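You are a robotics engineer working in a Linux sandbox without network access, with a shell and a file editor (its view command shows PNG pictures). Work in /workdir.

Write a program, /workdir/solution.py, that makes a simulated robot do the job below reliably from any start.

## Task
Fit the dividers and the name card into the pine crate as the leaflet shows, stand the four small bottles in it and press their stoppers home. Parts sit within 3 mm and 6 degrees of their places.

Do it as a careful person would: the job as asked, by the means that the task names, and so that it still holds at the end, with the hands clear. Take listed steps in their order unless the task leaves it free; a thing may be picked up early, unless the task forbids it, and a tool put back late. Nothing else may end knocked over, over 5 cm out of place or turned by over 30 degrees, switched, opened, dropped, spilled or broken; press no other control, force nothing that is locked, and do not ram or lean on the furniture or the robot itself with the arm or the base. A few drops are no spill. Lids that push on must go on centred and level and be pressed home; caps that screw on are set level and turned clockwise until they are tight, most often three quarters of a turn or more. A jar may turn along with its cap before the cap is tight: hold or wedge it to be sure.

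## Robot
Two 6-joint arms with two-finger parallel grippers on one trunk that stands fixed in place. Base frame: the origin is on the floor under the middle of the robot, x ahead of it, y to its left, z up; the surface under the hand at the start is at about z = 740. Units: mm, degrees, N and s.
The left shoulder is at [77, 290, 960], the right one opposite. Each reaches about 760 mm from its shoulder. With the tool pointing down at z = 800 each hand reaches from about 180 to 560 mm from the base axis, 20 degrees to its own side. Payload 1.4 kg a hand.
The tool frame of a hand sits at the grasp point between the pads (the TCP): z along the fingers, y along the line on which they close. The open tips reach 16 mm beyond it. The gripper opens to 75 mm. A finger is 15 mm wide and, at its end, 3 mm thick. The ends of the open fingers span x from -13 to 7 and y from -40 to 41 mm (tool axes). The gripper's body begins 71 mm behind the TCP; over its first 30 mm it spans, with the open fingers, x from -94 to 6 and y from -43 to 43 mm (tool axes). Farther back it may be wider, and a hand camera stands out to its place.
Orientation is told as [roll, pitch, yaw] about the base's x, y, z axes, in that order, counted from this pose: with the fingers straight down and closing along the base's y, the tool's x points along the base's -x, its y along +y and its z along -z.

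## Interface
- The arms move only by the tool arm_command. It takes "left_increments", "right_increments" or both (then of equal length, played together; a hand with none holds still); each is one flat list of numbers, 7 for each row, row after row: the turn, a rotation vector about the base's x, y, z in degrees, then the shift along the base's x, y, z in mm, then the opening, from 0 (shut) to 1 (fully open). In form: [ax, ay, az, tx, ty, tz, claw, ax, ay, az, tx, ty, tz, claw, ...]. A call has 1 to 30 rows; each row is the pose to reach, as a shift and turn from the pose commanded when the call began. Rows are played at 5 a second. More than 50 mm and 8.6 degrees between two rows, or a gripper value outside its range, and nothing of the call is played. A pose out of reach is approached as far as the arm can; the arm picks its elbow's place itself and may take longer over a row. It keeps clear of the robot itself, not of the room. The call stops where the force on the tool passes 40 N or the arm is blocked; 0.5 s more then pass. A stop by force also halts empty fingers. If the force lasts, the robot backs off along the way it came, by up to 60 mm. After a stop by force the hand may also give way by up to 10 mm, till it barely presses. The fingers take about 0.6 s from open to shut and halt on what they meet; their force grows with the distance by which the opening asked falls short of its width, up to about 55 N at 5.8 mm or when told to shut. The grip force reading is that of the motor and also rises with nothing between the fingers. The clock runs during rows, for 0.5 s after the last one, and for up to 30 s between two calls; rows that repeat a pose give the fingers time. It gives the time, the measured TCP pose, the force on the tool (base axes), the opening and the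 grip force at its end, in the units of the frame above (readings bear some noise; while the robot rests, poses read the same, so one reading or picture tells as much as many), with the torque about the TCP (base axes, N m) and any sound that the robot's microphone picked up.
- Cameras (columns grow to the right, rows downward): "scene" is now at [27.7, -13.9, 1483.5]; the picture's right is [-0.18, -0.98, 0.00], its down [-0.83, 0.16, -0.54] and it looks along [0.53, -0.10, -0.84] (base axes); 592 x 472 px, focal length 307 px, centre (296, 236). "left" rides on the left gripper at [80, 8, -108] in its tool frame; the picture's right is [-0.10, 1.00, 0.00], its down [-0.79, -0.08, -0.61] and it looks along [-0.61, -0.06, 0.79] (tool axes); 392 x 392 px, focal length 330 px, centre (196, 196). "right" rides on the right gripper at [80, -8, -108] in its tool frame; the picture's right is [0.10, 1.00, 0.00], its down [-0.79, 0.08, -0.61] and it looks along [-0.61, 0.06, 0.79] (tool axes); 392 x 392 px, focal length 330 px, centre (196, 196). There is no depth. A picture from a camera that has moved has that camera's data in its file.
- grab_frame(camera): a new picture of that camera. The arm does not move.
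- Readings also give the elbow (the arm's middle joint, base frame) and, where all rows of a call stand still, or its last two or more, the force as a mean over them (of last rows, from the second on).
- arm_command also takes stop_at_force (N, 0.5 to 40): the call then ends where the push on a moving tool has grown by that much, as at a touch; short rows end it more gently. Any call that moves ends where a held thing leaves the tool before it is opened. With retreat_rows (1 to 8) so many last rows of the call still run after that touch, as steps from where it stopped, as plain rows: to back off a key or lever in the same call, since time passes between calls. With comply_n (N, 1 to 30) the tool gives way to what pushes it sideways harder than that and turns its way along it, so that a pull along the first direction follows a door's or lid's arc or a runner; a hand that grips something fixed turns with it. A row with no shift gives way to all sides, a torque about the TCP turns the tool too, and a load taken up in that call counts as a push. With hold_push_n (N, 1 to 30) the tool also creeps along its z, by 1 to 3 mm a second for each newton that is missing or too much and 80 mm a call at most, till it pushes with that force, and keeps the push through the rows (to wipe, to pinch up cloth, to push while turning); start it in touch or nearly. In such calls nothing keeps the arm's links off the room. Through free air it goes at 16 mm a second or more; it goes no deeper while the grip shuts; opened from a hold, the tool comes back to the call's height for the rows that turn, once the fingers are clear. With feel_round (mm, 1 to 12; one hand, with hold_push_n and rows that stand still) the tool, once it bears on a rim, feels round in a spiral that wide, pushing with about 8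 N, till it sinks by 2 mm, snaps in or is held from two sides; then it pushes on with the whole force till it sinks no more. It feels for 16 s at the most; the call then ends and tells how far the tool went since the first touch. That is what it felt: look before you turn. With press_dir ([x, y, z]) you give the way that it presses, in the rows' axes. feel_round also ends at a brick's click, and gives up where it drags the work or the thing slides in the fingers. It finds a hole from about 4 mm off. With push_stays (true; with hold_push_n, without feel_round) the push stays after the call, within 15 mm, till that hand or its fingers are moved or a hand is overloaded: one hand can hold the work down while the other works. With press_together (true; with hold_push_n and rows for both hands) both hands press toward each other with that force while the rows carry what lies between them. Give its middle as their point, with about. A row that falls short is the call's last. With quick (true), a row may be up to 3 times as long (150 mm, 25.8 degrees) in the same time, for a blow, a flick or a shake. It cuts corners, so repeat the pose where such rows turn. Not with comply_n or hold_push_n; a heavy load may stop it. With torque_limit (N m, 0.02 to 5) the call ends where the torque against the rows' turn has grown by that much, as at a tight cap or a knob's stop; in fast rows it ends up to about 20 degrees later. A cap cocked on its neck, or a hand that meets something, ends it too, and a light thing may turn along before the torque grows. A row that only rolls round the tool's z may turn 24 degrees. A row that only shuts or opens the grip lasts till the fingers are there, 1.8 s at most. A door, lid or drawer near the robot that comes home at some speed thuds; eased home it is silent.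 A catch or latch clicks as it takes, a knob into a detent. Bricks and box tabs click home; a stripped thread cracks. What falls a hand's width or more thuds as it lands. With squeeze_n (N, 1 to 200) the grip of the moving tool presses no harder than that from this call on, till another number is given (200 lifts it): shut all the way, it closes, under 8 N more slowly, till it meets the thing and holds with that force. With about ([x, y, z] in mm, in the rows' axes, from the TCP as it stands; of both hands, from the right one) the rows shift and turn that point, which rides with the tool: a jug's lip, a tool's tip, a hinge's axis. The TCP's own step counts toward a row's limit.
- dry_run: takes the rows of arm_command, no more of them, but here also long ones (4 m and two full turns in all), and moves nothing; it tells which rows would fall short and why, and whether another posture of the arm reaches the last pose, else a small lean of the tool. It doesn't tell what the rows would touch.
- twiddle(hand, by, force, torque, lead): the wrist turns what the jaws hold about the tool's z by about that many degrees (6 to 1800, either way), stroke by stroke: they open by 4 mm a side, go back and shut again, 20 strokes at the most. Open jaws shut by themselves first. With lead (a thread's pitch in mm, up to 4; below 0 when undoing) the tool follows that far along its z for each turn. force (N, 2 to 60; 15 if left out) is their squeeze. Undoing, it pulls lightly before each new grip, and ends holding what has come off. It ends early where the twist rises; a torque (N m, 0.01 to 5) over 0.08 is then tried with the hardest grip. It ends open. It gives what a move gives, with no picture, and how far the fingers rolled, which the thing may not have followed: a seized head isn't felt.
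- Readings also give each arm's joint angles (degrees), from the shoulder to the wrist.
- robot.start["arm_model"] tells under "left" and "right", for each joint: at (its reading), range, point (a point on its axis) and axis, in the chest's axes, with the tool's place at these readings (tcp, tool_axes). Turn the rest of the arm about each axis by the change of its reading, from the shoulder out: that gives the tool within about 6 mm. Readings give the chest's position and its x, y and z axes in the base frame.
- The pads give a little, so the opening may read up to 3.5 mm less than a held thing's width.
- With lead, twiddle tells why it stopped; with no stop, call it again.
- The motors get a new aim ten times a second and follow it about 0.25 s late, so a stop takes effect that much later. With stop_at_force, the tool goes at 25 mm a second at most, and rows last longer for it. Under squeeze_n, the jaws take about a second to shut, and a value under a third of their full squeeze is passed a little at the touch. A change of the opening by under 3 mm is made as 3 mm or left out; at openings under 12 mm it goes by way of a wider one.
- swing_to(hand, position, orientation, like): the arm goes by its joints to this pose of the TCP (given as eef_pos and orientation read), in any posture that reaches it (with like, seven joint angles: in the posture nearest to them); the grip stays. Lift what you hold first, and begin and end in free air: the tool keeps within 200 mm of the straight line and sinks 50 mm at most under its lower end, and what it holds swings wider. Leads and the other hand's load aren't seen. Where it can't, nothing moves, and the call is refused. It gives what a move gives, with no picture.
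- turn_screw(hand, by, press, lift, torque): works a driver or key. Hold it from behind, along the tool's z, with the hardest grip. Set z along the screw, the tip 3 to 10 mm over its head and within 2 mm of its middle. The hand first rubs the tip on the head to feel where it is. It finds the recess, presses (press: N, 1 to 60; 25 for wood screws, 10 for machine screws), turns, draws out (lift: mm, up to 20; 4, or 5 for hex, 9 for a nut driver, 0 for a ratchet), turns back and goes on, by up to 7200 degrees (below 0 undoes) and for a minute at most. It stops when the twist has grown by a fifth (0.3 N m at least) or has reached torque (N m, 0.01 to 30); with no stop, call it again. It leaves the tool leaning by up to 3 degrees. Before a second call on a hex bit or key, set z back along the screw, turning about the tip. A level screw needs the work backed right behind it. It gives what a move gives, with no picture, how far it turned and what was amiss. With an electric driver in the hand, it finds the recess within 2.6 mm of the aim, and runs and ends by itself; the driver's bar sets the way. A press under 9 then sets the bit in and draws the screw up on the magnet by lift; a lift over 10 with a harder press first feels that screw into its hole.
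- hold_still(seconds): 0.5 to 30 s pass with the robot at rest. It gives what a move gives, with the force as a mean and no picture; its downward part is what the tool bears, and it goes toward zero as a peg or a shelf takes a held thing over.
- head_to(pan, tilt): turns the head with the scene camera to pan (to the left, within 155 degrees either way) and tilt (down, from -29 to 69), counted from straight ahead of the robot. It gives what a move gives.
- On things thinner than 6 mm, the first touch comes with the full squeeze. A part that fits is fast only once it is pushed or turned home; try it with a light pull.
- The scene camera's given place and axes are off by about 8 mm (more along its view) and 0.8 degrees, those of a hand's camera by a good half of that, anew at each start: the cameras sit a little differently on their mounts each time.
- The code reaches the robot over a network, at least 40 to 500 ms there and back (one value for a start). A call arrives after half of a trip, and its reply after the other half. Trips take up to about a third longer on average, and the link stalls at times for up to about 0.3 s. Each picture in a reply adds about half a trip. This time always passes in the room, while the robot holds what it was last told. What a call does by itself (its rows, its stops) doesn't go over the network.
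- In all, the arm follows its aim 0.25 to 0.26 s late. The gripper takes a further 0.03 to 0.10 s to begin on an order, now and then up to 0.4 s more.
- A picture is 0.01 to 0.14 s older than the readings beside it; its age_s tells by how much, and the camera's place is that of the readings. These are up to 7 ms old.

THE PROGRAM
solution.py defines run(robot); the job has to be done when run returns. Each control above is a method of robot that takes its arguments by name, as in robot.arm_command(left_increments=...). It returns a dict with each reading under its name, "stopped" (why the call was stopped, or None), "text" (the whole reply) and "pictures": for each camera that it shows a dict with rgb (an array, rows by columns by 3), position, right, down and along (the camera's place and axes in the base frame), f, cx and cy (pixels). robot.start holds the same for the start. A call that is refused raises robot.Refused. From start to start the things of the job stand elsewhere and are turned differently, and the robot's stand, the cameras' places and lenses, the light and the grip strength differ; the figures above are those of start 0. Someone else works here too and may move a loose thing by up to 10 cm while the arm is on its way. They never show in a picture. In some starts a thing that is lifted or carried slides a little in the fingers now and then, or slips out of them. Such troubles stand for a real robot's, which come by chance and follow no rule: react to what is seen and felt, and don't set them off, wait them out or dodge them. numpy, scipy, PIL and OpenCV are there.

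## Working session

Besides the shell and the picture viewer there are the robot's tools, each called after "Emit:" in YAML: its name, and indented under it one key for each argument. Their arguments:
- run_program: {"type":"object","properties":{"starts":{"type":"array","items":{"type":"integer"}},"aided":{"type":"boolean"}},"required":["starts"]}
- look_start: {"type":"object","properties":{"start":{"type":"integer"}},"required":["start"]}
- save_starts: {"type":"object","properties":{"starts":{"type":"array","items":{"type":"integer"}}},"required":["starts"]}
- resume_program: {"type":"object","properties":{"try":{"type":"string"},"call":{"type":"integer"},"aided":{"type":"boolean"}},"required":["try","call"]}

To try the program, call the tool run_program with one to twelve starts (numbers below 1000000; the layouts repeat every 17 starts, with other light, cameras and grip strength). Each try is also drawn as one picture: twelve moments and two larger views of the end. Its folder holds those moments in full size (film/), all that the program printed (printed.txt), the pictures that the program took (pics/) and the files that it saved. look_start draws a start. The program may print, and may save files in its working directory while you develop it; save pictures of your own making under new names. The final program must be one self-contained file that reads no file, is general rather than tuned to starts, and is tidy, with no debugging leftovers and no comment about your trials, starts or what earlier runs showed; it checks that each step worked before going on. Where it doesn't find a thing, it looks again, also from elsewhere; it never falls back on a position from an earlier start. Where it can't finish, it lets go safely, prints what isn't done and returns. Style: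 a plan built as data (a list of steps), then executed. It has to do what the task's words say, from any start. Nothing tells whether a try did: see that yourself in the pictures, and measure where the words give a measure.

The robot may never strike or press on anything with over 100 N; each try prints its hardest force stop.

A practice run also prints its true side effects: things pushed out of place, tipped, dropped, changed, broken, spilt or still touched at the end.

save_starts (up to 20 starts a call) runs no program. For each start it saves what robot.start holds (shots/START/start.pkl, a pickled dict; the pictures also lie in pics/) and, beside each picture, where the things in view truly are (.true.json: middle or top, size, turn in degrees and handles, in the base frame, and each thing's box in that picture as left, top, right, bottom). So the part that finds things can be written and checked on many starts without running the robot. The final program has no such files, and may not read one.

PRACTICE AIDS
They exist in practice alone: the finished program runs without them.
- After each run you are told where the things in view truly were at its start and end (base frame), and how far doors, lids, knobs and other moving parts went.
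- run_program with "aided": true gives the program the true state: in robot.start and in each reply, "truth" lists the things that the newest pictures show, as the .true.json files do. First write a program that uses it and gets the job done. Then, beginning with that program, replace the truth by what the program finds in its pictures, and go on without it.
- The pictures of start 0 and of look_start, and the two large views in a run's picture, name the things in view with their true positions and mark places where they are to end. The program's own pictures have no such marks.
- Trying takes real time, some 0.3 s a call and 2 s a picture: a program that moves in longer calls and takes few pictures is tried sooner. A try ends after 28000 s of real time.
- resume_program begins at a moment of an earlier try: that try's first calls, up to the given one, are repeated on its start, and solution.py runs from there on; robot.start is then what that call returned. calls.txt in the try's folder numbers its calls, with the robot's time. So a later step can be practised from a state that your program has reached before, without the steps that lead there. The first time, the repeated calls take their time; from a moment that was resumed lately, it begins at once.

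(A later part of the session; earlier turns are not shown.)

```bash
cd /workdir; cat src/a_geometry.py src/b_shapes.py src/c_arm.py
```

```text
"""Assemble the bottle crate: two dividers, the name card, four bottles and their stoppers.

The head camera maps the table. The hand cameras are calibrated on their own fingers and on
the crate, and then measure every part before it is gripped, while it is held and after it is
let go. The job is a list of steps (see plan), each with an action and a check.
Units are mm, degrees and N; poses are 4 x 4 matrices in the robot's base frame.
"""
import contextlib
import functools
import itertools
from collections import Counter, namedtuple

import cv2
import numpy as np
from scipy.ndimage import gaussian_filter1d
from scipy.optimize import least_squares
from scipy.sparse.csgraph import dijkstra
from scipy.spatial.transform import Rotation

TABLE_Z = 740.0
BOARD_Z = 749.0
UP = np.array([0.0, 0.0, 1.0])


class Trouble(Exception):
    """Something did not go as intended; the step may be tried again."""


# ---------------------------------------------------------------------------- geometry

def shift(x=0.0, y=0.0, z=0.0):
    pose = np.tile(np.eye(4), np.broadcast(x, y, z).shape + (1, 1))
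    pose[..., 0, 3], pose[..., 1, 3], pose[..., 2, 3] = x, y, z
    return pose


def spin(axis, degrees):
    """Turn about a coordinate axis ("x", "y" or "z"); the angle may be an array."""
    i, j = {"x": (1, 2), "y": (2, 0), "z": (0, 1)}[axis]
    angle = np.radians(degrees)
    pose = np.tile(np.eye(4), np.shape(angle) + (1, 1))
    pose[..., i, i] = pose[..., j, j] = np.cos(angle)
    pose[..., j, i] = np.sin(angle)
    pose[..., i, j] = -np.sin(angle)
    return pose


def motion(six):
    """Pose from a rotation vector and a shift."""
    pose = np.eye(4)
    pose[:3, :3] = cv2.Rodrigues(np.radians(np.asarray(six[:3], float)))[0]
    pose[:3, 3] = six[3:]
    return pose


def turn_of(pose):
    return Rotation.from_matrix(pose[..., :3, :3]).as_rotvec(degrees=True)


def inverse(pose):
    return np.linalg.inv(pose)


def apply(pose, points):
    return np.asarray(points, float) @ np.swapaxes(pose[..., :3, :3], -1, -2) + pose[..., None, :3, 3]


def place_of(pose):
    return pose[..., :3, 3]


def difference(goal, pose):
    """Turn and shift, in base axes, that lead from pose to goal."""
    return np.concatenate([turn_of(goal @ inverse(pose)), place_of(goal) - place_of(pose)], -1)


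def moved(pose, six):
    """The pose turned about its own origin and shifted, in base axes."""
    result = motion(six)
    result[:3, :3] = result[:3, :3] @ pose[:3, :3]
    result[:3, 3] += pose[:3, 3]
    return result


def about(point, six):
    """The motion that turns about a point and shifts, in base axes."""
    return moved(shift(*point), six) @ shift(*-point)


def between(start, end, count):
    """Poses along the straight line from start (left out) to end."""
    step = difference(end, start)
    return np.array([moved(start, step * (k + 1) / count) for k in range(count)])


def norm(vectors):
    return np.linalg.norm(vectors, axis=-1)


def unit(vectors):
    return vectors / np.maximum(norm(vectors), 1e-9)[..., None]


def dot(a, b):
    return (a * b).sum(-1)


def lean_of(pose):
    return float(np.degrees(np.arccos(np.clip(pose[2, 2], -1, 1))))


def yaw_of(pose):
    return float(np.degrees(np.arctan2(pose[1, 0], pose[0, 0])))


Solid = namedtuple("Solid", "pose half round")


def box(x0, x1, y0, y1, z0, z1):
    low, high = np.array([x0, y0, z0], float), np.array([x1, y1, z1], float)
    return Solid(shift(*(low + high) / 2), abs(high - low) / 2, False)


def cylinder(radius, z0, z1):
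    return Solid(shift(z=(z0 + z1) / 2), np.array([radius, radius, (z1 - z0) / 2]), True)


class Solids:
    """Boxes and cylinders, for distances and for lines of sight."""

    def __init__(self, solids):
        self.inward = inverse(np.array([s.pose for s in solids]).reshape(-1, 4, 4))
        self.half = np.array([s.half for s in solids]).reshape(-1, 1, 3)
        self.round = np.array([s.round for s in solids], bool)

    def distance(self, points):
        """Distance of each point from the nearest solid, below zero inside it."""
        local = apply(self.inward, points.reshape(-1, 3))
        beyond = abs(local) - self.half
        beyond[self.round, :, 0] = norm(local[self.round, :, :2]) - self.half[self.round, :, 0]
        beyond[self.round, :, 1] = -1e3
        distance = norm(np.maximum(beyond, 0)) + np.minimum(beyond.max(-1), 0)
        return distance.min(0, initial=1e3).reshape(points.shape[:-1])

    def hide(self, eye, points):
        """Which points lie behind a solid, seen from the eye."""
        half = self.half - 0.6
        start = apply(self.inward, eye[None])
        ray = apply(self.inward, points) - start + 1e-7
        ends = np.array([(-half - start) / ray, (half - start) / ray])
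        enter, leave = ends.min(0), ends.max(0)
        a, b = dot(ray[..., :2], ray[..., :2]), dot(ray[..., :2], start[..., :2])
        root = b * b - a * (dot(start[..., :2], start[..., :2]) - half[..., 0] ** 2)
        reach = np.sign(root) * np.sqrt(abs(root))
        enter[self.round, :, 0] = ((-b - reach) / a)[self.round]
        leave[self.round, :, 0] = ((-b + reach) / a)[self.round]
        enter, leave = enter.max(-1), leave.min(-1)
        return ((enter < leave) & (enter < 1) & (leave > 0)).any(0)


# ------------------------------------------------------------------------------ shapes

X, Y, Z = np.eye(3)
RED, GREEN, DARK, ANY = range(4)
TONES = np.array([[3.0, -3.0, 0.0], [-3.0, 3.0, 0.0], [-0.6, -0.6, -0.6], [0.0, 0.0, 0.0]])

Edge = namedtuple("Edge", "points along face other crease tone")
Outline = namedtuple("Outline", "points along outward rim tone")


def straight(start, end, face, other, crease=False, tone=RED, pitch=5.0):
    """Samples of the edge between two faces. A crease also shows where both faces are seen."""
    start, end = np.array(start, float), np.array(end, float)
    count = max(2, int(norm(end - start) / pitch))
    points = start + np.linspace(0.06, 0.94, count)[:, None] * (end - start)
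    return Edge(points, *(np.array([v] * count) for v in (unit(end - start), face, other, crease, tone)))


def ring(radius, z, axial, radial=1, slope=0.0, crease=False, tone=ANY, count=36):
    """Samples of the circular edge between a cylinder and an end face, which may slope."""
    out = spin("z", np.arange(count) * 360 / count)[:, :3, 0]
    return Edge(out * radius + z * Z, np.cross(Z, out), out * radial, unit(axial * Z + slope * out),
                *(np.array([v] * count) for v in (crease, tone)))


def box_edges(solid, **style):
    edges = []
    for along, a, b in ((X, Y, Z), (Y, Z, X), (Z, X, Y)):
        for face, other in itertools.product((a, -a), (b, -b)):
            middle = place_of(solid.pose) + (face + other) * solid.half
            edges.append(straight(middle - along * solid.half, middle + along * solid.half, face, other, **style))
    return edges


class Shape:
    """A rigid part: solids for clearances, edges and turned flanks for fitting it to pictures."""

    def __init__(self, solids, edges=(), flanks=(), balls=None, glass=False):
        self.solids, self.opaque = solids, [] if glass else solids
        self.edges = Edge(*map(np.concatenate, zip(*edges))) if edges else None
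        self.flanks = np.array([(*(np.add(low, np.subtract(high, low) * t)), *unit(np.subtract(high, low)), tone)
                                for low, high, count, tone in flanks for t in np.linspace(0, 1, count)])
        self.balls = balls
        self.height = max(s.pose[2, 3] + s.half[2] for s in solids)

    def outline(self, eye):
        """The edges that may show from the eye, in the part's own frame."""
        edges = self.edges
        ray = unit(eye - edges.points)
        a, b = dot(edges.face, ray), dot(edges.other, ray)
        rim = (a > 0) != (b > 0)
        shown = rim | (edges.crease & (np.minimum(a, b) > 0.03))
        parts = [(edges.points[shown], edges.along[shown], (edges.face + edges.other)[shown],
                  rim[shown], np.where(rim, edges.tone, ANY)[shown])]
        if len(self.flanks):
            r, z, dr, dz, tone = self.flanks.T
            cosine = (r + dr * (eye[2] - z) / dz) / max(norm(eye[:2]), 1e-3)
            shown = abs(cosine) < 0.9
            for side in (1, -1):
                angle = np.arctan2(eye[1], eye[0]) + side * np.arccos(np.clip(cosine, -1, 1))
                out = np.c_[np.cos(angle), np.sin(angle), 0 * angle]
                parts.append([v[shown] for v in (out * r[:, None] + np.outer(z, Z), out * dr[:, None] + np.outer(dz, Z),
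                                                 out, shown, tone.astype(int))])
        return Outline(*map(np.concatenate, zip(*parts)))


CRATE_OUT, CRATE_IN, RIM_Z, FLOOR_Z = (65.5, 74.5), (57.6, 66.8), 69.3, 8.0
POCKET_X, POCKET_FLOOR_Z, POCKET_TOP_Z = -70.7, 45.0, 58.0
CELL = (30.1, 34.6)
DIVIDER_HEIGHT, BOTTLE_HEIGHT, COLLAR_RADIUS = 74.0, 190.0, 13.35
CORK_RADIUS, CORK_LENGTH, CAP_RADIUS, STOPPER_HEIGHT = 8.9, 19.0, 14.4, 31.0


def crate_shape():
    (ox, oy), (ix, iy), top = CRATE_OUT, CRATE_IN, RIM_Z
    solids = [box(-ix, ix, -iy, iy, 0, FLOOR_Z), box(-75.5, -ox, -36, 36, 41.5, POCKET_TOP_Z)]
    edges = []
    for s in (1, -1):
        solids += [box(s * ix, s * ox, -oy, oy, 0, top), box(-ox, ox, s * iy, s * oy, 0, top)]
        edges += [straight((s * ox, -oy, top), (s * ox, oy, top), s * X, Z),
                  straight((-ox, s * oy, top), (ox, s * oy, top), s * Y, Z),
                  straight((s * ix, -iy, top), (s * ix, iy, top), -s * X, Z, crease=True, tone=ANY),
                  straight((-ix, s * iy, top), (ix, s * iy, top), -s * Y, Z, crease=True, tone=ANY),
                  straight((s * ox, -30, 0), (s * ox, 30, 0), s * X, -Z),
                  straight((-25, s * oy, 0), (25, s * oy, 0), s * Y, -Z)]
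        edges += [straight((s * ox, t * oy, 12), (s * ox, t * oy, top), s * X, t * Y) for t in (1, -1)]
    return Shape(solids, edges)


def plate_shape(length, thickness, height):
    """A plate standing along y, with its origin in the middle of its lower edge."""
    solid = box(-thickness / 2, thickness / 2, -length / 2, length / 2, 0, height)
    balls = [(0, y, z, 4) for y in np.linspace(3 - length / 2, length / 2 - 3, 9) for z in np.linspace(4, height - 4, 4)]
    return Shape([solid], box_edges(solid, crease=True, pitch=4.0), balls=np.array(balls))


def bottle_shape():
    """Origin in the middle of the base. The pink filling and the collar are what shows."""
    solids = [cylinder(25.5, 0, 108), cylinder(22, 108, 120), cylinder(17.5, 120, 133),
              cylinder(12.3, 133, 168), cylinder(COLLAR_RADIUS, 168, BOTTLE_HEIGHT)]
    edges = [ring(COLLAR_RADIUS, BOTTLE_HEIGHT, 1, crease=True), ring(9.4, BOTTLE_HEIGHT, 1, -1),
             ring(COLLAR_RADIUS, 168, -1), ring(9.7, 152.1, 1, tone=RED, count=20),
             ring(23, 105, 1, slope=2.5, tone=RED), ring(23, 4, -1, tone=RED)]
    flanks = [((23.1, 7), (23.1, 22), 7, RED), ((23.1, 78), (23.1, 100), 10, RED), ((22.65, 107), (10.75, 137), 12, RED),
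              ((9.8, 141), (9.8, 150), 4, RED), ((COLLAR_RADIUS, 170), (COLLAR_RADIUS, 188), 7, ANY)]
    balls = [(0, 0, z, 26) for z in (26, 48, 70, 92, 108)] + [(0, 0, 135, 18), (0, 0, 158, 14), (0, 0, 178, 16)]
    balls += [(*19.5 * spin("z", a)[:2, 0], 6, 6) for a in range(0, 360, 45)]
    return Shape(solids, edges, flanks, np.array(balls), glass=True)


def stopper_shape():
    """Origin in the middle of the cork's end."""
    solids = [cylinder(CORK_RADIUS, 0, CORK_LENGTH), cylinder(CAP_RADIUS, CORK_LENGTH, STOPPER_HEIGHT)]
    edges = [ring(CAP_RADIUS - 0.3, STOPPER_HEIGHT, 1, crease=True, tone=DARK), ring(CAP_RADIUS, CORK_LENGTH, -1, tone=DARK),
             ring(CORK_RADIUS - 1.8, 0, -1, tone=RED, count=20)]
    flanks = [((CAP_RADIUS, CORK_LENGTH + 2), (CAP_RADIUS, STOPPER_HEIGHT - 2), 5, DARK),
              ((CORK_RADIUS, 3), (CORK_RADIUS, CORK_LENGTH - 2), 6, RED)]
    return Shape(solids, edges, flanks, np.array([(0, 0, 9, 9.5), (0, 0, 24, 15.5)]))


class Fingers:
    """The outline of the two fingers as their own camera sees them, in the tool frame."""

    opaque = []
    CORNERS = np.array([[-52.1, 2.34, -36.9], [-26.0, 0.59, -7.6], [-17.5, 0.05, 1.85], [-4.95, 0.0, 15.5],
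                        [5.1, 0.12, 16.0], [5.95, 2.63, 16.0], [6.1, 7.5, -11.7], [6.4, 22.45, -48.0]])

    def __init__(self, opening):
        self.sides = [(self.CORNERS + opening / 2 * Y) * (1, s, 1) for s in (1, -1)]

    def outline(self, eye):
        points, along, outward = [], [], []
        for sign, corners in zip((1, -1), self.sides):
            for start, end, count in zip(corners, corners[1:], (14, 6, 6, 2, 2, 12, 14)):
                points += [start + (end - start) * (k + 0.5) / count for k in range(count)]
                along += [unit(end - start)] * count
                outward += [sign * np.cross(end - start, start - eye)] * count
        count = len(points)
        return Outline(np.array(points), np.array(along), np.array(outward), np.ones(count, bool), np.full(count, DARK))


CRATE, BOTTLE, STOPPER = crate_shape(), bottle_shape(), stopper_shape()
NAMES = {BOTTLE: "bottle", STOPPER: "stopper"}  # the round parts, which may stand anywhere
LONG_DIVIDER = plate_shape(132, 5, DIVIDER_HEIGHT)
SHORT_DIVIDER = plate_shape(114, 5, DIVIDER_HEIGHT)
CARD = plate_shape(64, 3, 52)
FOUR_BOTTLES = Shape([box(-56, 56, -60, 60, 0, 115), box(-44, 44, -48, 48, 0, BOTTLE_HEIGHT + 12)])
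BOARD_SOLID = box(-160, 160, -400, 400, TABLE_Z - BOARD_Z, 0)
BOARD = Shape([BOARD_SOLID], box_edges(BOARD_SOLID, tone=GREEN, pitch=12.0))


class Thing:
    """A part and where it is thought to be; doubt is how far off that may be."""

    def __init__(self, name, shape, pose, doubt=0.0):
        self.name, self.shape, self.pose, self.doubt = name, shape, pose, doubt
        self.seat = self.grasp = None  # the name of the seat that it is in or over, and how it was last gripped
        self.origin, self.moves, self.snapped = pose, 0, False  # origin: where it last stood loose

    @property
    def middle(self):
        return apply(self.pose, [(0, 0, self.shape.height / 2)])[0]

    def solids(self, pose=None, grown=0.0):
        pose = self.pose if pose is None else pose
        return [Solid(pose @ s.pose, s.half + grown, s.round) for s in self.shape.solids]


# -------------------------------------------------------------------------------- arms

LINKS = [(shift(), "z"), (shift(20), "y"), (shift(z=264), "y"), (shift(245, 0, 60), "y"), (shift(74), "z"), (shift(), "x")]
FLANGE = shift(166.3, 0, -44) @ spin("y", 90)
LIMITS = np.array([[-120, -80, -70, -87, -85, -116], [120, 115, 83, 87, 85, 116]], float)
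STRETCHED = -58.0  # the elbow angle beyond which too little reach is left for corrections
LEVERS = np.array([8.0, 8.0, 6.0, 4.0, 3.0, 2.0])  # mm that the hand sweeps per degree of each joint
STIFFNESS = np.radians([80.0, 80.0, 80.0, 10.0, 10.0, 10.0])  # N m per degree
FINGERS_DOWN = spin("y", 180)
WIDEST = 75.0
ARM_BALLS = {1: [(0, 0, z, 52) for z in (90, 180, 264)],
             2: [(x, 0, 58, 46) for x in (30, 85, 140, 195, 245)],
             3: [(37, 0, 0, 38), (74, 0, 0, 38), (74, 0, 35, 36), (74, 0, 62, 36)]}
FOREARM, HAND = 3, 12  # where their balls begin in the list of an arm's balls


def joint_frames(base, angles):
    """The frames of the six joints and of the tool; angles may hold many postures."""
    frames = [base]
    for k, (link, axis) in enumerate(LINKS):
        frames.append(frames[-1] @ link @ spin(axis, angles[..., k]))
    return frames[1:] + [frames[-1] @ FLANGE]


def joint_angles(base, tool):
    """The elbow-up posture for a tool pose; NaN where it is out of reach."""
    wrist = inverse(base) @ tool @ inverse(FLANGE)
    pan = np.degrees(np.arctan2(wrist[..., 1, 3], wrist[..., 0, 3]))
    wrist = spin("z", -pan) @ wrist
    pitch = np.arctan2(-wrist[..., 2, 0], wrist[..., 0, 0])
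    swing = np.arcsin(np.clip(wrist[..., 1, 0], -1, 1))
    roll = np.arctan2(-wrist[..., 1, 2], wrist[..., 1, 1])
    out, up = wrist[..., 0, 3] - 20 - 74 * np.cos(pitch), wrist[..., 2, 3] + 74 * np.sin(pitch)
    upper, fore = 264.0, np.hypot(245, 60)
    with np.errstate(invalid="ignore"):
        bend = np.arccos((out ** 2 + up ** 2 - upper ** 2 - fore ** 2) / (2 * upper * fore))
    shoulder = np.arctan2(out, up) - np.arctan2(fore * np.sin(bend), upper + fore * np.cos(bend))
    elbow = bend - np.arctan2(245, 60)
    return np.degrees(np.stack([np.radians(pan), shoulder, elbow, pitch - shoulder - elbow, swing, roll], -1))


def weight_torques(frames, loads):
    """Torques (N m) that weights put on the joints. A load is (frame, point, newtons)."""
    torques = np.zeros(frames[0].shape[:-2] + (6,))
    for index, point, weight in loads:
        centre = apply(frames[index], [point])[..., 0, :]
        for k, (_, name) in enumerate(LINKS[:index + 1]):
            arm, axis = centre - place_of(frames[k]), frames[k][..., :3, "xyz".index(name)]
            torques[..., k] += weight * (arm[..., 0] * axis[..., 1] - arm[..., 1] * axis[..., 0]) / 1000
    return torques


def hand_balls(opening, camera_side):
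    """Balls that cover the gripper and its camera, in the tool frame."""
    balls = [(x, y, -85, 23) for x in (-78, -56, -32, -10) for y in (-28, 0, 28)]
    balls += [(-44, 0, -115, 35), (-44, 0, -145, 35), (88, 8 * camera_side, -116, 31)]
    balls += [(x, 4 * camera_side, -128, 16) for x in (0, 28, 56)]
    for z, back, thickness, count in ((13.2, -7, 3, 3), (6, -14, 4.5, 3), (-3, -22, 6, 3), (-14, -32, 9, 3),
                                      (-26, -43, 14, 3), (-40, -57, 20, 3), (-55, -80, 28, 4)):
        radius = max(thickness / 2 + 1, 3)
        balls += [(x, side * (opening + thickness) / 2, z, radius)
                  for x in np.linspace(back + radius, 7 - radius, count) for side in (1, -1)]
    return np.array(balls, float)


class Arm:
    """One arm: its readings, and a model of how the true hand differs from them."""

    OWN_WEIGHT = [(1, (0, 0, 132), 13.0), (2, (122, 0, 30), 10.0), (3, (60, 0, 0), 8.0), (5, (70, 0, -8), 7.5)]
    # joint offsets, sag per N m, error of the base, error of the tool
    USUAL = np.r_[np.zeros(6), 0, 0.04, 0.03, 0.3, 0.1, 0, 0, -0.7, 0, 0, 0, 0, 0, 0, 0, 0, 0, -1.5]
    SPREAD = np.r_[0.6, 1.5, 1.5, 2.2, 2.0, 2.5, 1e-3, 0.05, 0.12, 0.4, 0.3, 1e-3,
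                   0.6, 0.7, 1.0, 14, 10, 10, 0.2, 0.2, 0.2, 1, 1, 2]

    def __init__(self, side, start):
        self.side, self.sign = side, 1 if side == "left" else -1
        self.base = shift(60, 300 * self.sign, 960)
        self.read(start)
        self.aim, self.goal = self.reading, self.angles
        self.claw, self.squeeze = min(1.0, self.opening / WIDEST), None
        self.mount = self.rated_mount = inverse(self.reading) @ camera_pose(start["pictures"][side])
        self.errors = self.USUAL.copy()
        self.doubt = 22.0
        self.sightings = []
        self.nudge = np.eye(4)  # what the model still misses here, as last measured
        self.claim = []  # postures that the other arm has to leave free
        self.tint = None  # that of the board in its camera
        self.held = self.grip = None  # grip: the held thing's pose in the tool frame
        self.weight = 0.0
        self.trim = np.zeros(3)  # how far beyond its goal the tool has to be sent here

    def read(self, reply):
        roll, pitch, yaw = reply[self.side + "_orientation"]
        self.reading = shift(*reply[self.side + "_eef_pos"]) @ spin("z", yaw) @ spin("y", pitch) @ spin("x", roll) @ FINGERS_DOWN
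        self.angles = joint_angles(self.base, self.reading)
        self.opening = reply[self.side + "_gripper_width"]

    def _play(self, angles, errors):
        return errors[:6] + errors[6:12] * weight_torques(joint_frames(self.base, angles), self.OWN_WEIGHT)

    def frames(self, angles, errors=None):
        """The true frames of the joints and the tool at these joint readings."""
        errors = self.errors if errors is None else errors
        frames = joint_frames(self.nudge @ self.base @ motion(errors[12:18]), angles + self._play(angles, errors))
        return frames[:6] + [frames[6] @ motion(errors[18:])]

    def tool(self, angles=None):
        return self.frames(self.angles if angles is None else angles)[6]

    def solve(self, tool):
        """The joint readings at which the tool truly has this pose."""
        true = joint_angles(self.nudge @ self.base @ motion(self.errors[12:18]), tool @ inverse(motion(self.errors[18:])))
        return true - self._play(true - self._play(true, self.errors), self.errors)

    def balls(self, angles, opening):
        """Centres and radii of balls that cover the arm; those of the hand come last."""
        frames = self.frames(angles)
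        groups = [(frames[k], np.array(balls, float)) for k, balls in ARM_BALLS.items()]
        groups.append((frames[6], hand_balls(opening, self.sign)))
        return (np.concatenate([apply(frame, balls[:, :3]) for frame, balls in groups], -2),
                np.concatenate([balls[:, 3] for _, balls in groups]))

    def space(self):
        """The balls of the arm as it stands and in the postures that it has claimed."""
        centres, radii = self.balls(np.array([self.angles, *self.claim]), self.opening)
        return centres.reshape(-1, 3), np.tile(radii, len(centres))

    def calibrate(self):
        """Fit the error model to the camera poses that were measured on the crate."""
        angles, cameras, weights = map(np.array, zip(*self.sightings))

        def misfit(scaled):
            tools = self.frames(angles, self.USUAL + scaled * self.SPREAD)[6]
            off = difference(cameras @ inverse(self.mount), tools)
            return np.r_[np.einsum("nij,nj->ni", weights, off).ravel(), scaled]

        scaled = least_squares(misfit, (self.errors - self.USUAL) / self.SPREAD, loss="soft_l1", f_scale=2.5, ftol=1e-4).x
        self.errors = self.USUAL + scaled * self.SPREAD
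        self.doubt = max(2.0, 14.0 - 3 * len(angles))


def joint_room(angles):
    """Degrees left to the nearest joint limit; below zero where the posture is out of reach."""
    return np.nan_to_num(np.minimum(angles - LIMITS[0], LIMITS[1] - angles).min(-1), nan=-90.0)


def within_reach(arm, tools):
    """The tool poses, each turned outward about its TCP as far as it takes to keep the elbow bent."""
    result = np.array(tools).reshape(-1, 4, 4)
    axes = unit(np.cross(result[:, :3, 2], (place_of(result) - place_of(arm.base)) * (1, 1, 0)))
    for _ in range(24):
        short = ~(arm.solve(result)[:, 2] > STRETCHED + 2)
        if not short.any():
            break
        result[short, :3, :3] = Rotation.from_rotvec(0.5 * axes[short], degrees=True).as_matrix() @ result[short, :3, :3]
    return result.reshape(np.shape(tools))


def sweep(a, b):
    return norm((a - b) * LEVERS)
```

```bash
cd /workdir; cat src/d_vision.py src/e1_room.py
```

```text
# ------------------------------------------------------------------------------ vision

def camera_pose(picture):
    pose = shift(*picture["position"])
    pose[:3, :3] = Rotation.from_matrix(np.c_[picture["right"], picture["down"], picture["along"]]).as_matrix()
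    return pose


class View:
    """A picture, its camera's pose, and what of the robot stands in its way."""

    def __init__(self, picture, pose, balls=None, arm=None):
        self.picture, self.rgb = picture, picture["rgb"].astype(np.float32) + 12
        red, green, blue = np.moveaxis(np.log(cv2.GaussianBlur(self.rgb, (0, 0), 0.6)), -1, 0)
        self.tints = np.dstack([red - green, blue - green, (red + green + blue) / 3])
        self.focal, self.centre = picture["f"], np.array([picture["cx"], picture["cy"]])
        self.pose, self.arm = pose, arm
        self.balls = balls or (np.zeros((0, 3)), np.zeros(0))
        self.free = np.pad(np.ones(np.subtract(self.rgb.shape[:2], 8), np.uint8), 4)
        if arm:
            self.angles, self.opening = arm.angles, arm.opening

    def grain(self):
        """For each pixel the direction across its edge, as a vector of twice the angle that is long on clear edges."""
        down, right = np.gradient(np.log(cv2.GaussianBlur(self.rgb, (0, 0), 0.9)), axis=(0, 1))
        strength = dot(right, right) + dot(down, down) + 0.025 ** 2
        return np.dstack([dot(right, right) - dot(down, down), 2 * dot(right, down)]) / strength[..., None]

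    def mask_fingers(self):
        to_camera = inverse(self.arm.mount)
        self.free[4:-4, 4:-4] = 1
        for corners in Fingers(self.opening).sides:
            outline = self.pixels(apply(to_camera, np.r_[corners, [corners[-1] * (1, 1.2, 1.3)]])).astype(np.int32)
            cv2.fillPoly(self.free, [outline], 0)
            cv2.polylines(self.free, [outline], True, 0, 7)
        self.free[int(self.pixels(apply(to_camera, [(7, 0, -56)]))[0, 1]):] = 0

    def pixels(self, points):
        """Picture coordinates of points given in the camera's frame."""
        return points[..., :2] / np.maximum(points[..., 2:], 1.0) * self.focal + self.centre

    def project(self, points):
        return self.pixels(apply(inverse(self.pose), points.reshape(-1, 3))).reshape(points.shape[:-1] + (2,))

    def cover(self, solids):
        """The pixels that these solids cover."""
        covered = np.zeros(self.free.shape, np.uint8)
        for pose, half, is_round in solids:
            ring_points = spin("z", np.arange(0, 360, 30))[:, :2, 0] if is_round else itertools.product((1, -1), repeat=2)
            corners = apply(inverse(self.pose) @ pose, np.array([(*p, z) for p in ring_points for z in (1, -1)]) * half)
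            if corners[:, 2].min() > 20:
                cv2.fillConvexPoly(covered, cv2.convexHull(self.pixels(corners).astype(np.int32)), 1)
        return covered > 0

    def lookup(self, image, pixels):
        column, row = (np.clip(np.nan_to_num(pixels[..., k]), 0, image.shape[1 - k] - 1).astype(int) for k in (0, 1))
        return image[row, column]

    def shows(self, points, solids, camera=None):
        """Which of these points are in the picture and not hidden."""
        camera = self.pose if camera is None else camera
        seen = self.lookup(self.free, self.pixels(apply(inverse(camera), points))) > 0
        seen[seen] = in_sight(place_of(camera), points[seen], solids, self.balls)
        return seen

    def edges(self, pixels, normals, tones, reach):
        """Offsets and strengths of the edges that cross each normal within reach."""
        steps = np.arange(-reach - 3, reach + 3.01, 0.5)
        sideways = np.arange(-2, 3)[:, None] * (normals[:, None, None, ::-1] * (-1, 1))
        grid = (pixels[:, None, None] + steps[:, None, None] * normals[:, None, None] + sideways - 0.5).astype(np.float32)
        colours = cv2.remap(self.rgb, grid.reshape(len(pixels), -1, 2), None, cv2.INTER_LINEAR,
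                            borderMode=cv2.BORDER_REPLICATE).reshape(len(pixels), len(steps), 5, 3).mean(2)
        slope = 2 * gaussian_filter1d(colours, 1.6, axis=1, order=1)
        level = gaussian_filter1d(colours, 4.0, axis=1)
        toned = -dot(slope / level, TONES[tones][:, None])
        size = norm(slope) / colours.mean((1, 2))[:, None]
        size = np.where((tones == ANY)[:, None], size, toned if reach > 4 else size * (toned > -0.3 * size))
        before, here, after = size[:, :-2], size[:, 1:-1], size[:, 2:]
        peak = (here > before) & (here >= after) & (here > 0.035) & (abs(steps[1:-1]) <= reach)
        offsets = steps[1:-1] + 0.25 * (before - after) / np.minimum(before - 2 * here + after, -1e-9)
        strengths = np.where(peak, here, 0)
        return offsets, np.where(strengths > 0.35 * strengths.max(1, keepdims=True), strengths, 0)


def in_sight(eye, points, solids, balls):
    centres, radii = balls
    ray = unit(points - eye)
    along = np.clip(ray @ (centres - eye).T, 0, norm(points - eye)[:, None])
    behind_robot = (norm(eye + along[..., None] * ray[:, None] - centres) < radii).any(1)
    return ~behind_robot & ~solids.hide(eye, points)


Term = namedtuple("Term", "view shape poses screens")  # poses(x) gives the camera's and the shape's pose
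Fit = namedtuple("Fit", "x covariance support count")


class Match:
    """The edges of one picture that lie near one shape's outline."""

    def __init__(self, term, x, reach):
        self.term = view, shape, poses, screens = term
        camera, pose = poses(x)
        to_camera = inverse(camera) @ pose
        eye = place_of(inverse(to_camera))
        outline = shape.outline(eye)
        pixels_per_mm = view.focal / np.median(norm(outline.points - eye))
        self.reach = float(np.clip(reach * pixels_per_mm, 2, 45))
        solids = Solids(screens + [Solid(pose @ s.pose, s.half, s.round) for s in shape.opaque])
        keep = view.shows(apply(pose, outline.points + 0.3 * unit(outline.outward)), solids, camera)
        keep &= outline.rim | (pixels_per_mm > 0.5)
        if self.reach > 6 and (outline.tone[keep] != ANY).sum() > 15:
            keep &= outline.tone != ANY
        self.points, self.tones = outline.points[keep], outline.tone[keep]
        self.pixels, ahead, outside = (view.pixels(apply(to_camera, self.points + 0.2 * unit(step)))
                                       for step in (0 * self.points, outline.along[keep], outline.outward[keep]))
        normals = unit(ahead - self.pixels)[:, ::-1] * (-1, 1)
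        self.normals = normals * np.where(dot(normals, outside - self.pixels) < 0, -1, 1)[:, None]
        if keep.any():
            self.offsets, self.strengths = view.edges(self.pixels, self.normals, self.tones, self.reach)
        else:
            self.offsets = self.strengths = np.zeros((0, 1))

    def position(self, x):
        camera, pose = self.term.poses(x)
        return dot(self.term.view.pixels(apply(inverse(camera) @ pose, self.points)) - self.pixels, self.normals)

    def misfit(self, position, scale):
        """Distance to the best edge for each sample, and whether it has one."""
        gaps = self.offsets - position[:, None]
        best = np.argmax(self.strengths / (1 + (gaps / scale) ** 2), 1)[:, None]
        return np.take_along_axis(gaps, best, 1)[:, 0], np.take_along_axis(self.strengths, best, 1)[:, 0] > 0


def fit(terms, spread, reach, start=None):
    """Find the parameters (zero, give or take spread) that lay the outlines on the pictures' edges.

    The search begins reach mm wide and narrows. Support is, for each term, the share of the
    visible outline that ends on an edge.
    """
    prior = np.diag(1 / np.square(np.asarray(spread, float)))
    x = np.zeros(len(prior)) if start is None else np.array(start, float)
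    reaches = [reach * 0.55 ** k for k in range(12) if reach * 0.55 ** k > 1.5] + [1.2, 0.8]
    for reach in reaches:
        matches = [Match(term, x, reach) for term in terms]
        origin, bases = x, [m.position(x) for m in matches]
        slopes = [np.array([m.position(x + step) - base for step in 0.01 * np.eye(len(x))]).T / 0.01
                  for m, base in zip(matches, bases)]
        for share in (0.6, 0.4, 0.28, 0.22, 0.22):
            information, pull, hits = prior.copy(), -prior @ x, []
            for m, base, slope in zip(matches, bases, slopes):
                scale = share * m.reach
                gap, found = m.misfit(base + slope @ (x - origin), scale)
                weight = found / (1 + (gap / scale) ** 2) ** 2 / (3 * scale ** 2)
                information += slope.T @ (slope * weight[:, None])
                pull += slope.T @ (weight * gap)
                hits.append(found & (abs(gap) < 1.0))
            x = x + np.linalg.solve(information, pull)
    return Fit(x, np.linalg.inv(information), [h.sum() / max(len(h), 1) for h in hits], [int(h.sum()) for h in hits])


def slide(term, spread, reach):
    """Parameters that shift the whole outline, by up to reach pixels, to where it parts two tones best."""
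    view, x = term.view, np.zeros(len(spread))
    match = Match(term, x, 30)
    if len(match.points) < 10:
        return x
    steps = np.arange(-reach, reach + 1, 2.5)
    shifts = np.stack(np.meshgrid(steps, steps), -1).reshape(-1, 1, 2)
    logs = np.log(cv2.GaussianBlur(view.rgb, (0, 0), 2))
    inner, outer = (match.pixels + shifts + step * match.normals for step in (-4, 4))
    contrast = dot(view.lookup(logs, inner) - view.lookup(logs, outer), TONES[match.tones]).clip(-0.3, 0.6)
    best = shifts[np.argmax((contrast * view.lookup(view.free, inner) * view.lookup(view.free, outer)).mean(1)), 0]
    slope = np.array([match.position(step) - match.position(x) for step in 0.01 * np.diag(spread)]).T / 0.01
    return np.linalg.solve(slope.T @ slope + 30 * np.eye(len(x)), slope.T @ match.normals @ best) * spread


def snap(terms, spread, reach):
    """Parameters that shift each outline, by up to reach mm, to where the picture's edges run along it."""
    x = np.zeros(len(spread))
    information, pull = np.eye(len(x)), np.zeros(len(x))
    for term in terms:
        view, match = term.view, Match(term, x, 0)
        if len(match.points) < 10:
            continue
        camera, pose = term.poses(x)
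        pixels = min(reach * view.focal / np.median(norm(apply(inverse(camera) @ pose, match.points))), 45)
        steps = np.arange(-int(pixels), int(pixels) + 1.0)
        shifts = np.stack(np.meshgrid(steps, steps), -1).reshape(-1, 2)
        doubled = np.c_[match.normals[:, 0] ** 2 - match.normals[:, 1] ** 2, 2 * match.normals.prod(1)]
        scores = dot(view.lookup(view.grain, match.pixels + shifts[:, None]), doubled).mean(1)
        best = np.argmax(scores * (1 - 0.15 * norm(shifts) / pixels))
        slope = np.array([match.position(step) - match.position(x) for step in 0.01 * np.diag(spread)]).T / 0.01
        information += max(scores[best], 0) ** 2 * slope.T @ slope
        pull += max(scores[best], 0) ** 2 * slope.T @ match.normals @ shifts[best]
    return np.linalg.solve(information, pull) * spread


def refine(view, shape, pose, spread, reach, screens):
    """The pose of one shape that fits one picture best, with the fit."""
    result = fit([Term(view, shape, lambda x: (view.pose, moved(pose, x)), screens)], spread, reach)
    return moved(pose, result.x), result


# -------------------------------------------------------------------- room and routing

RACKS = [("long divider", LONG_DIVIDER, (-20, 230)), ("short divider", SHORT_DIVIDER, (70, 230)), ("name card", CARD, (-100, 230))]
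STOPPER_BLOCK = box(-108, -11, -384, -300, 0, 18)
TRUNK = box(-250, 120, -150, 150, 300, 1600)


class Room:
    """What stands where, and how the arms get round it."""

    def __init__(self, arms):
        self.arms = arms
        self.board = shift(480, 80, BOARD_Z)
        self.things = []
        self.random = np.random.default_rng(0)

    def other(self, arm):
        return next(a for a in self.arms if a is not arm)

    def fixtures(self):
        """The table, the board with its racks and block, the leaflet behind it, and the trunk."""
        on_board = [BOARD_SOLID, STOPPER_BLOCK, box(215, 600, -300, 170, -20, 270), box(330, 600, -1500, 1500, -20, 1000),
                    box(-215, 600, -1500, 1500, -200, TABLE_Z - BOARD_Z)]
        for _, shape, (x, y) in RACKS:
            half = shape.solids[0].half + 4
            on_board.append(box(x - half[0], x + half[0], y - half[1], y + half[1], 0, 14))
        return [Solid(self.board @ s.pose, s.half, s.round) for s in on_board] + [TRUNK]

    def solids(self, without=(), grown=False):
        """The solids of all things that stand on their own."""
        held = [arm.held for arm in self.arms]
        return [s for thing in self.things if thing not in without and thing not in held
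                for s in thing.solids(grown=thing.doubt * grown)]

    def ground(self, points):
        """Height of the surface under each point."""
        on_board = (abs(apply(inverse(self.board), points)[:, :2]) < BOARD_SOLID.half[:2]).all(1)
        return np.where(on_board, BOARD_Z, TABLE_Z)

    def clearance(self, arm, angles, opening=None, without=(), load=None, alone=False):
        """For each posture, how far the arm and its load (shape, pose in the tool frame) keep from everything."""
        angles = np.atleast_2d(angles)
        result = np.full(len(angles), -100.0)
        possible = np.flatnonzero(joint_room(angles) >= 0)
        solids = Solids(self.fixtures() + self.solids(without, grown=True))
        other_centres, other_radii = self.other(arm).space()
        for chunk in np.array_split(possible, len(possible) // 64 + 1) if len(possible) else []:
            centres, radii = arm.balls(angles[chunk], arm.opening if opening is None else opening)
            if load:
                shape, grip = load
                centres = np.concatenate([centres, apply(arm.tool(angles[chunk]) @ grip, shape.balls[:, :3])], 1)
                radii = np.r_[radii, shape.balls[:, 3]]
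            gaps = (solids.distance(centres[:, FOREARM:]) - radii[FOREARM:]).min(1)
            own = norm(centres[:, HAND:, None] - centres[:, None, :FOREARM + 4]) - radii[HAND:, None] - radii[:FOREARM + 4]
            gaps[own.min((1, 2)) < 8] = -50
            if not alone:
                big = other_radii > 10
                apart = norm(centres[:, :, None] - other_centres[big]) - radii[:, None] - other_radii[big]
                gaps = np.minimum(gaps, apart.min((1, 2)) - 30)
            result[chunk] = gaps
        return result

    def route(self, arm, goal):
        """Postures that lead the arm, with what it holds, to the goal; None if there is no way."""
        load = arm.held and (arm.held.shape, arm.grip)
        ends = np.clip(np.array([arm.angles, goal]), *LIMITS)
        end_gaps = self.clearance(arm, ends, load=load)
        upright = bool(load) and arm.held.shape is BOTTLE
        leans = [lean_of(tool @ arm.grip) for tool in arm.tool(ends)] if upright else [180]

        def height(angles):
            centres, radii = arm.balls(angles, arm.opening)
            return (centres[..., 2] - radii).min(-1)

        def allowed(angles, margin, level):
            away = sweep(angles[:, None], ends)
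            needed = np.minimum(margin + arm.doubt, (end_gaps - 1 + 0.15 * away).min(1))
            good = self.clearance(arm, angles, load=load) >= needed
            good &= height(angles) >= np.minimum(level, (height(ends) - 2 + 0.3 * away).min(1))
            if upright:
                good &= (arm.tool(angles) @ arm.grip)[:, 2, 2] >= np.cos(np.radians(max(leans) + 12)) - (max(leans) > 80)
            return good

        aloft = 0 if load else BOARD_Z + BOTTLE_HEIGHT + 20  # an empty hand stays above whatever may have been moved
        for margin, level, count in ((40, aloft, 150), (22, aloft, 300), (22, 0, 300), (12, 0, 600), (6, 0, 900)):
            stops = self._stops(arm, ends, count, upright)
            nodes = np.r_[ends, stops[allowed(stops, margin, level)]]
            path = shortest_path(nodes, lambda angles: allowed(angles, margin, level).all())
            if path is not None:
                return path
        return None

    def _stops(self, arm, ends, count, upright):
        """Random postures through which a route may lead."""
        random, tools = self.random, arm.tool(ends)
        share = random.uniform(-0.2, 1.2, count).clip(0, 1)
        middle = ends[0] + share[:, None] * (ends[1] - ends[0])
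        nearest = tools[(share > 0.5).astype(int)]
        places = place_of(arm.tool(middle)) + (random.normal(0, 1, (count, 3)) + 0.8 * UP) * random.uniform(10, 130, (count, 1))
        poses = spin("z", middle[:, 0] - ends[(share > 0.5).astype(int), 0] + random.normal(0, 20, count)) @ nearest
        poses = poses @ spin("y", random.normal(0, 4 if upright else 20, count))
        poses[:, :3, 3] = places
        backs = [tool @ shift(z=-d) for tool in tools for d in (30, 70, 120)]
        ups = [shift(z=d) @ tool for tool in tools for d in (30, 70, 120, 200)]
        stops = arm.solve(np.r_[poses, backs, ups])
        if not upright:
            stops = np.r_[stops, middle[::3] + random.normal(0, 16, middle[::3].shape)]
        return stops[joint_room(stops) > 1]

    def viewpoints(self, arm, target, distances, without=(), count=5000):
        """Free postures from which the arm's camera faces the target's points, and the share of them that it sees."""
        random, middle = self.random, target.mean(0)
        bearing = np.degrees(np.arctan2(*(middle - place_of(arm.base))[1::-1]))
        tools = (spin("z", bearing + random.uniform(-100, 100, count)) @ spin("y", random.uniform(-50, 30, count))
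                 @ spin("x", random.normal(0, 12, count)) @ FINGERS_DOWN)
        ray = unit(np.c_[random.uniform(-0.1, 0.1, count), random.uniform(-0.35, -0.05, count), np.ones(count)])
        aimed = apply(arm.mount, ray * random.uniform(*distances, (count, 1)))
        tools[:, :3, 3] = middle - np.einsum("nij,nj->ni", tools[:, :3, :3], aimed)
        angles = arm.solve(tools)
        angles = angles[joint_room(angles) > 4][:400]
        angles = angles[self.clearance(arm, angles, WIDEST) > 22 + arm.doubt]
        other = self.other(arm)
        balls, solids = other.balls(other.angles, other.opening), Solids(self.solids(without))
        return angles, np.array([(in_frame(camera, target) & in_sight(place_of(camera), target, solids, balls)).mean()
                                 for camera in arm.tool(angles) @ arm.mount])


def in_frame(camera, points):
    """Which points a hand's camera has in its picture, beside or between its open fingers."""
    x, y, depth = apply(inverse(camera), points).T
    return (abs(x) < 0.56 * depth) & (y > -0.56 * depth) & (y < np.where(abs(x) > 0.17 * depth, -0.12, 0.36) * depth)


def along_path(a, b, pitch):
    count = int(sweep(a, b) / pitch) + 1
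    return a + (b - a) * (np.arange(1, count + 1) / count)[:, None]


def shortest_path(nodes, allowed):
    """The shortest way from node 0 to node 1; legs are checked only when a way would use them."""
    lengths = sweep(nodes[:, None], nodes) + 60
    checked = np.zeros(lengths.shape, bool)
    for _ in range(150):
        previous = dijkstra(lengths, indices=0, return_predecessors=True)[1]
        if previous[1] < 0:
            return None
        way = [1]
        while way[0] != 0:
            way.insert(0, previous[way[0]])
        for a, b in zip(way, way[1:]):
            if not checked[a, b]:
                checked[a, b] = checked[b, a] = True
                samples = along_path(nodes[a], nodes[b], 14)
                if not (allowed(samples[2::5] if len(samples) > 5 else samples) and allowed(samples)):
                    lengths[a, b] = lengths[b, a] = 0
                    break
        else:
            return nodes[way]
    return None
```

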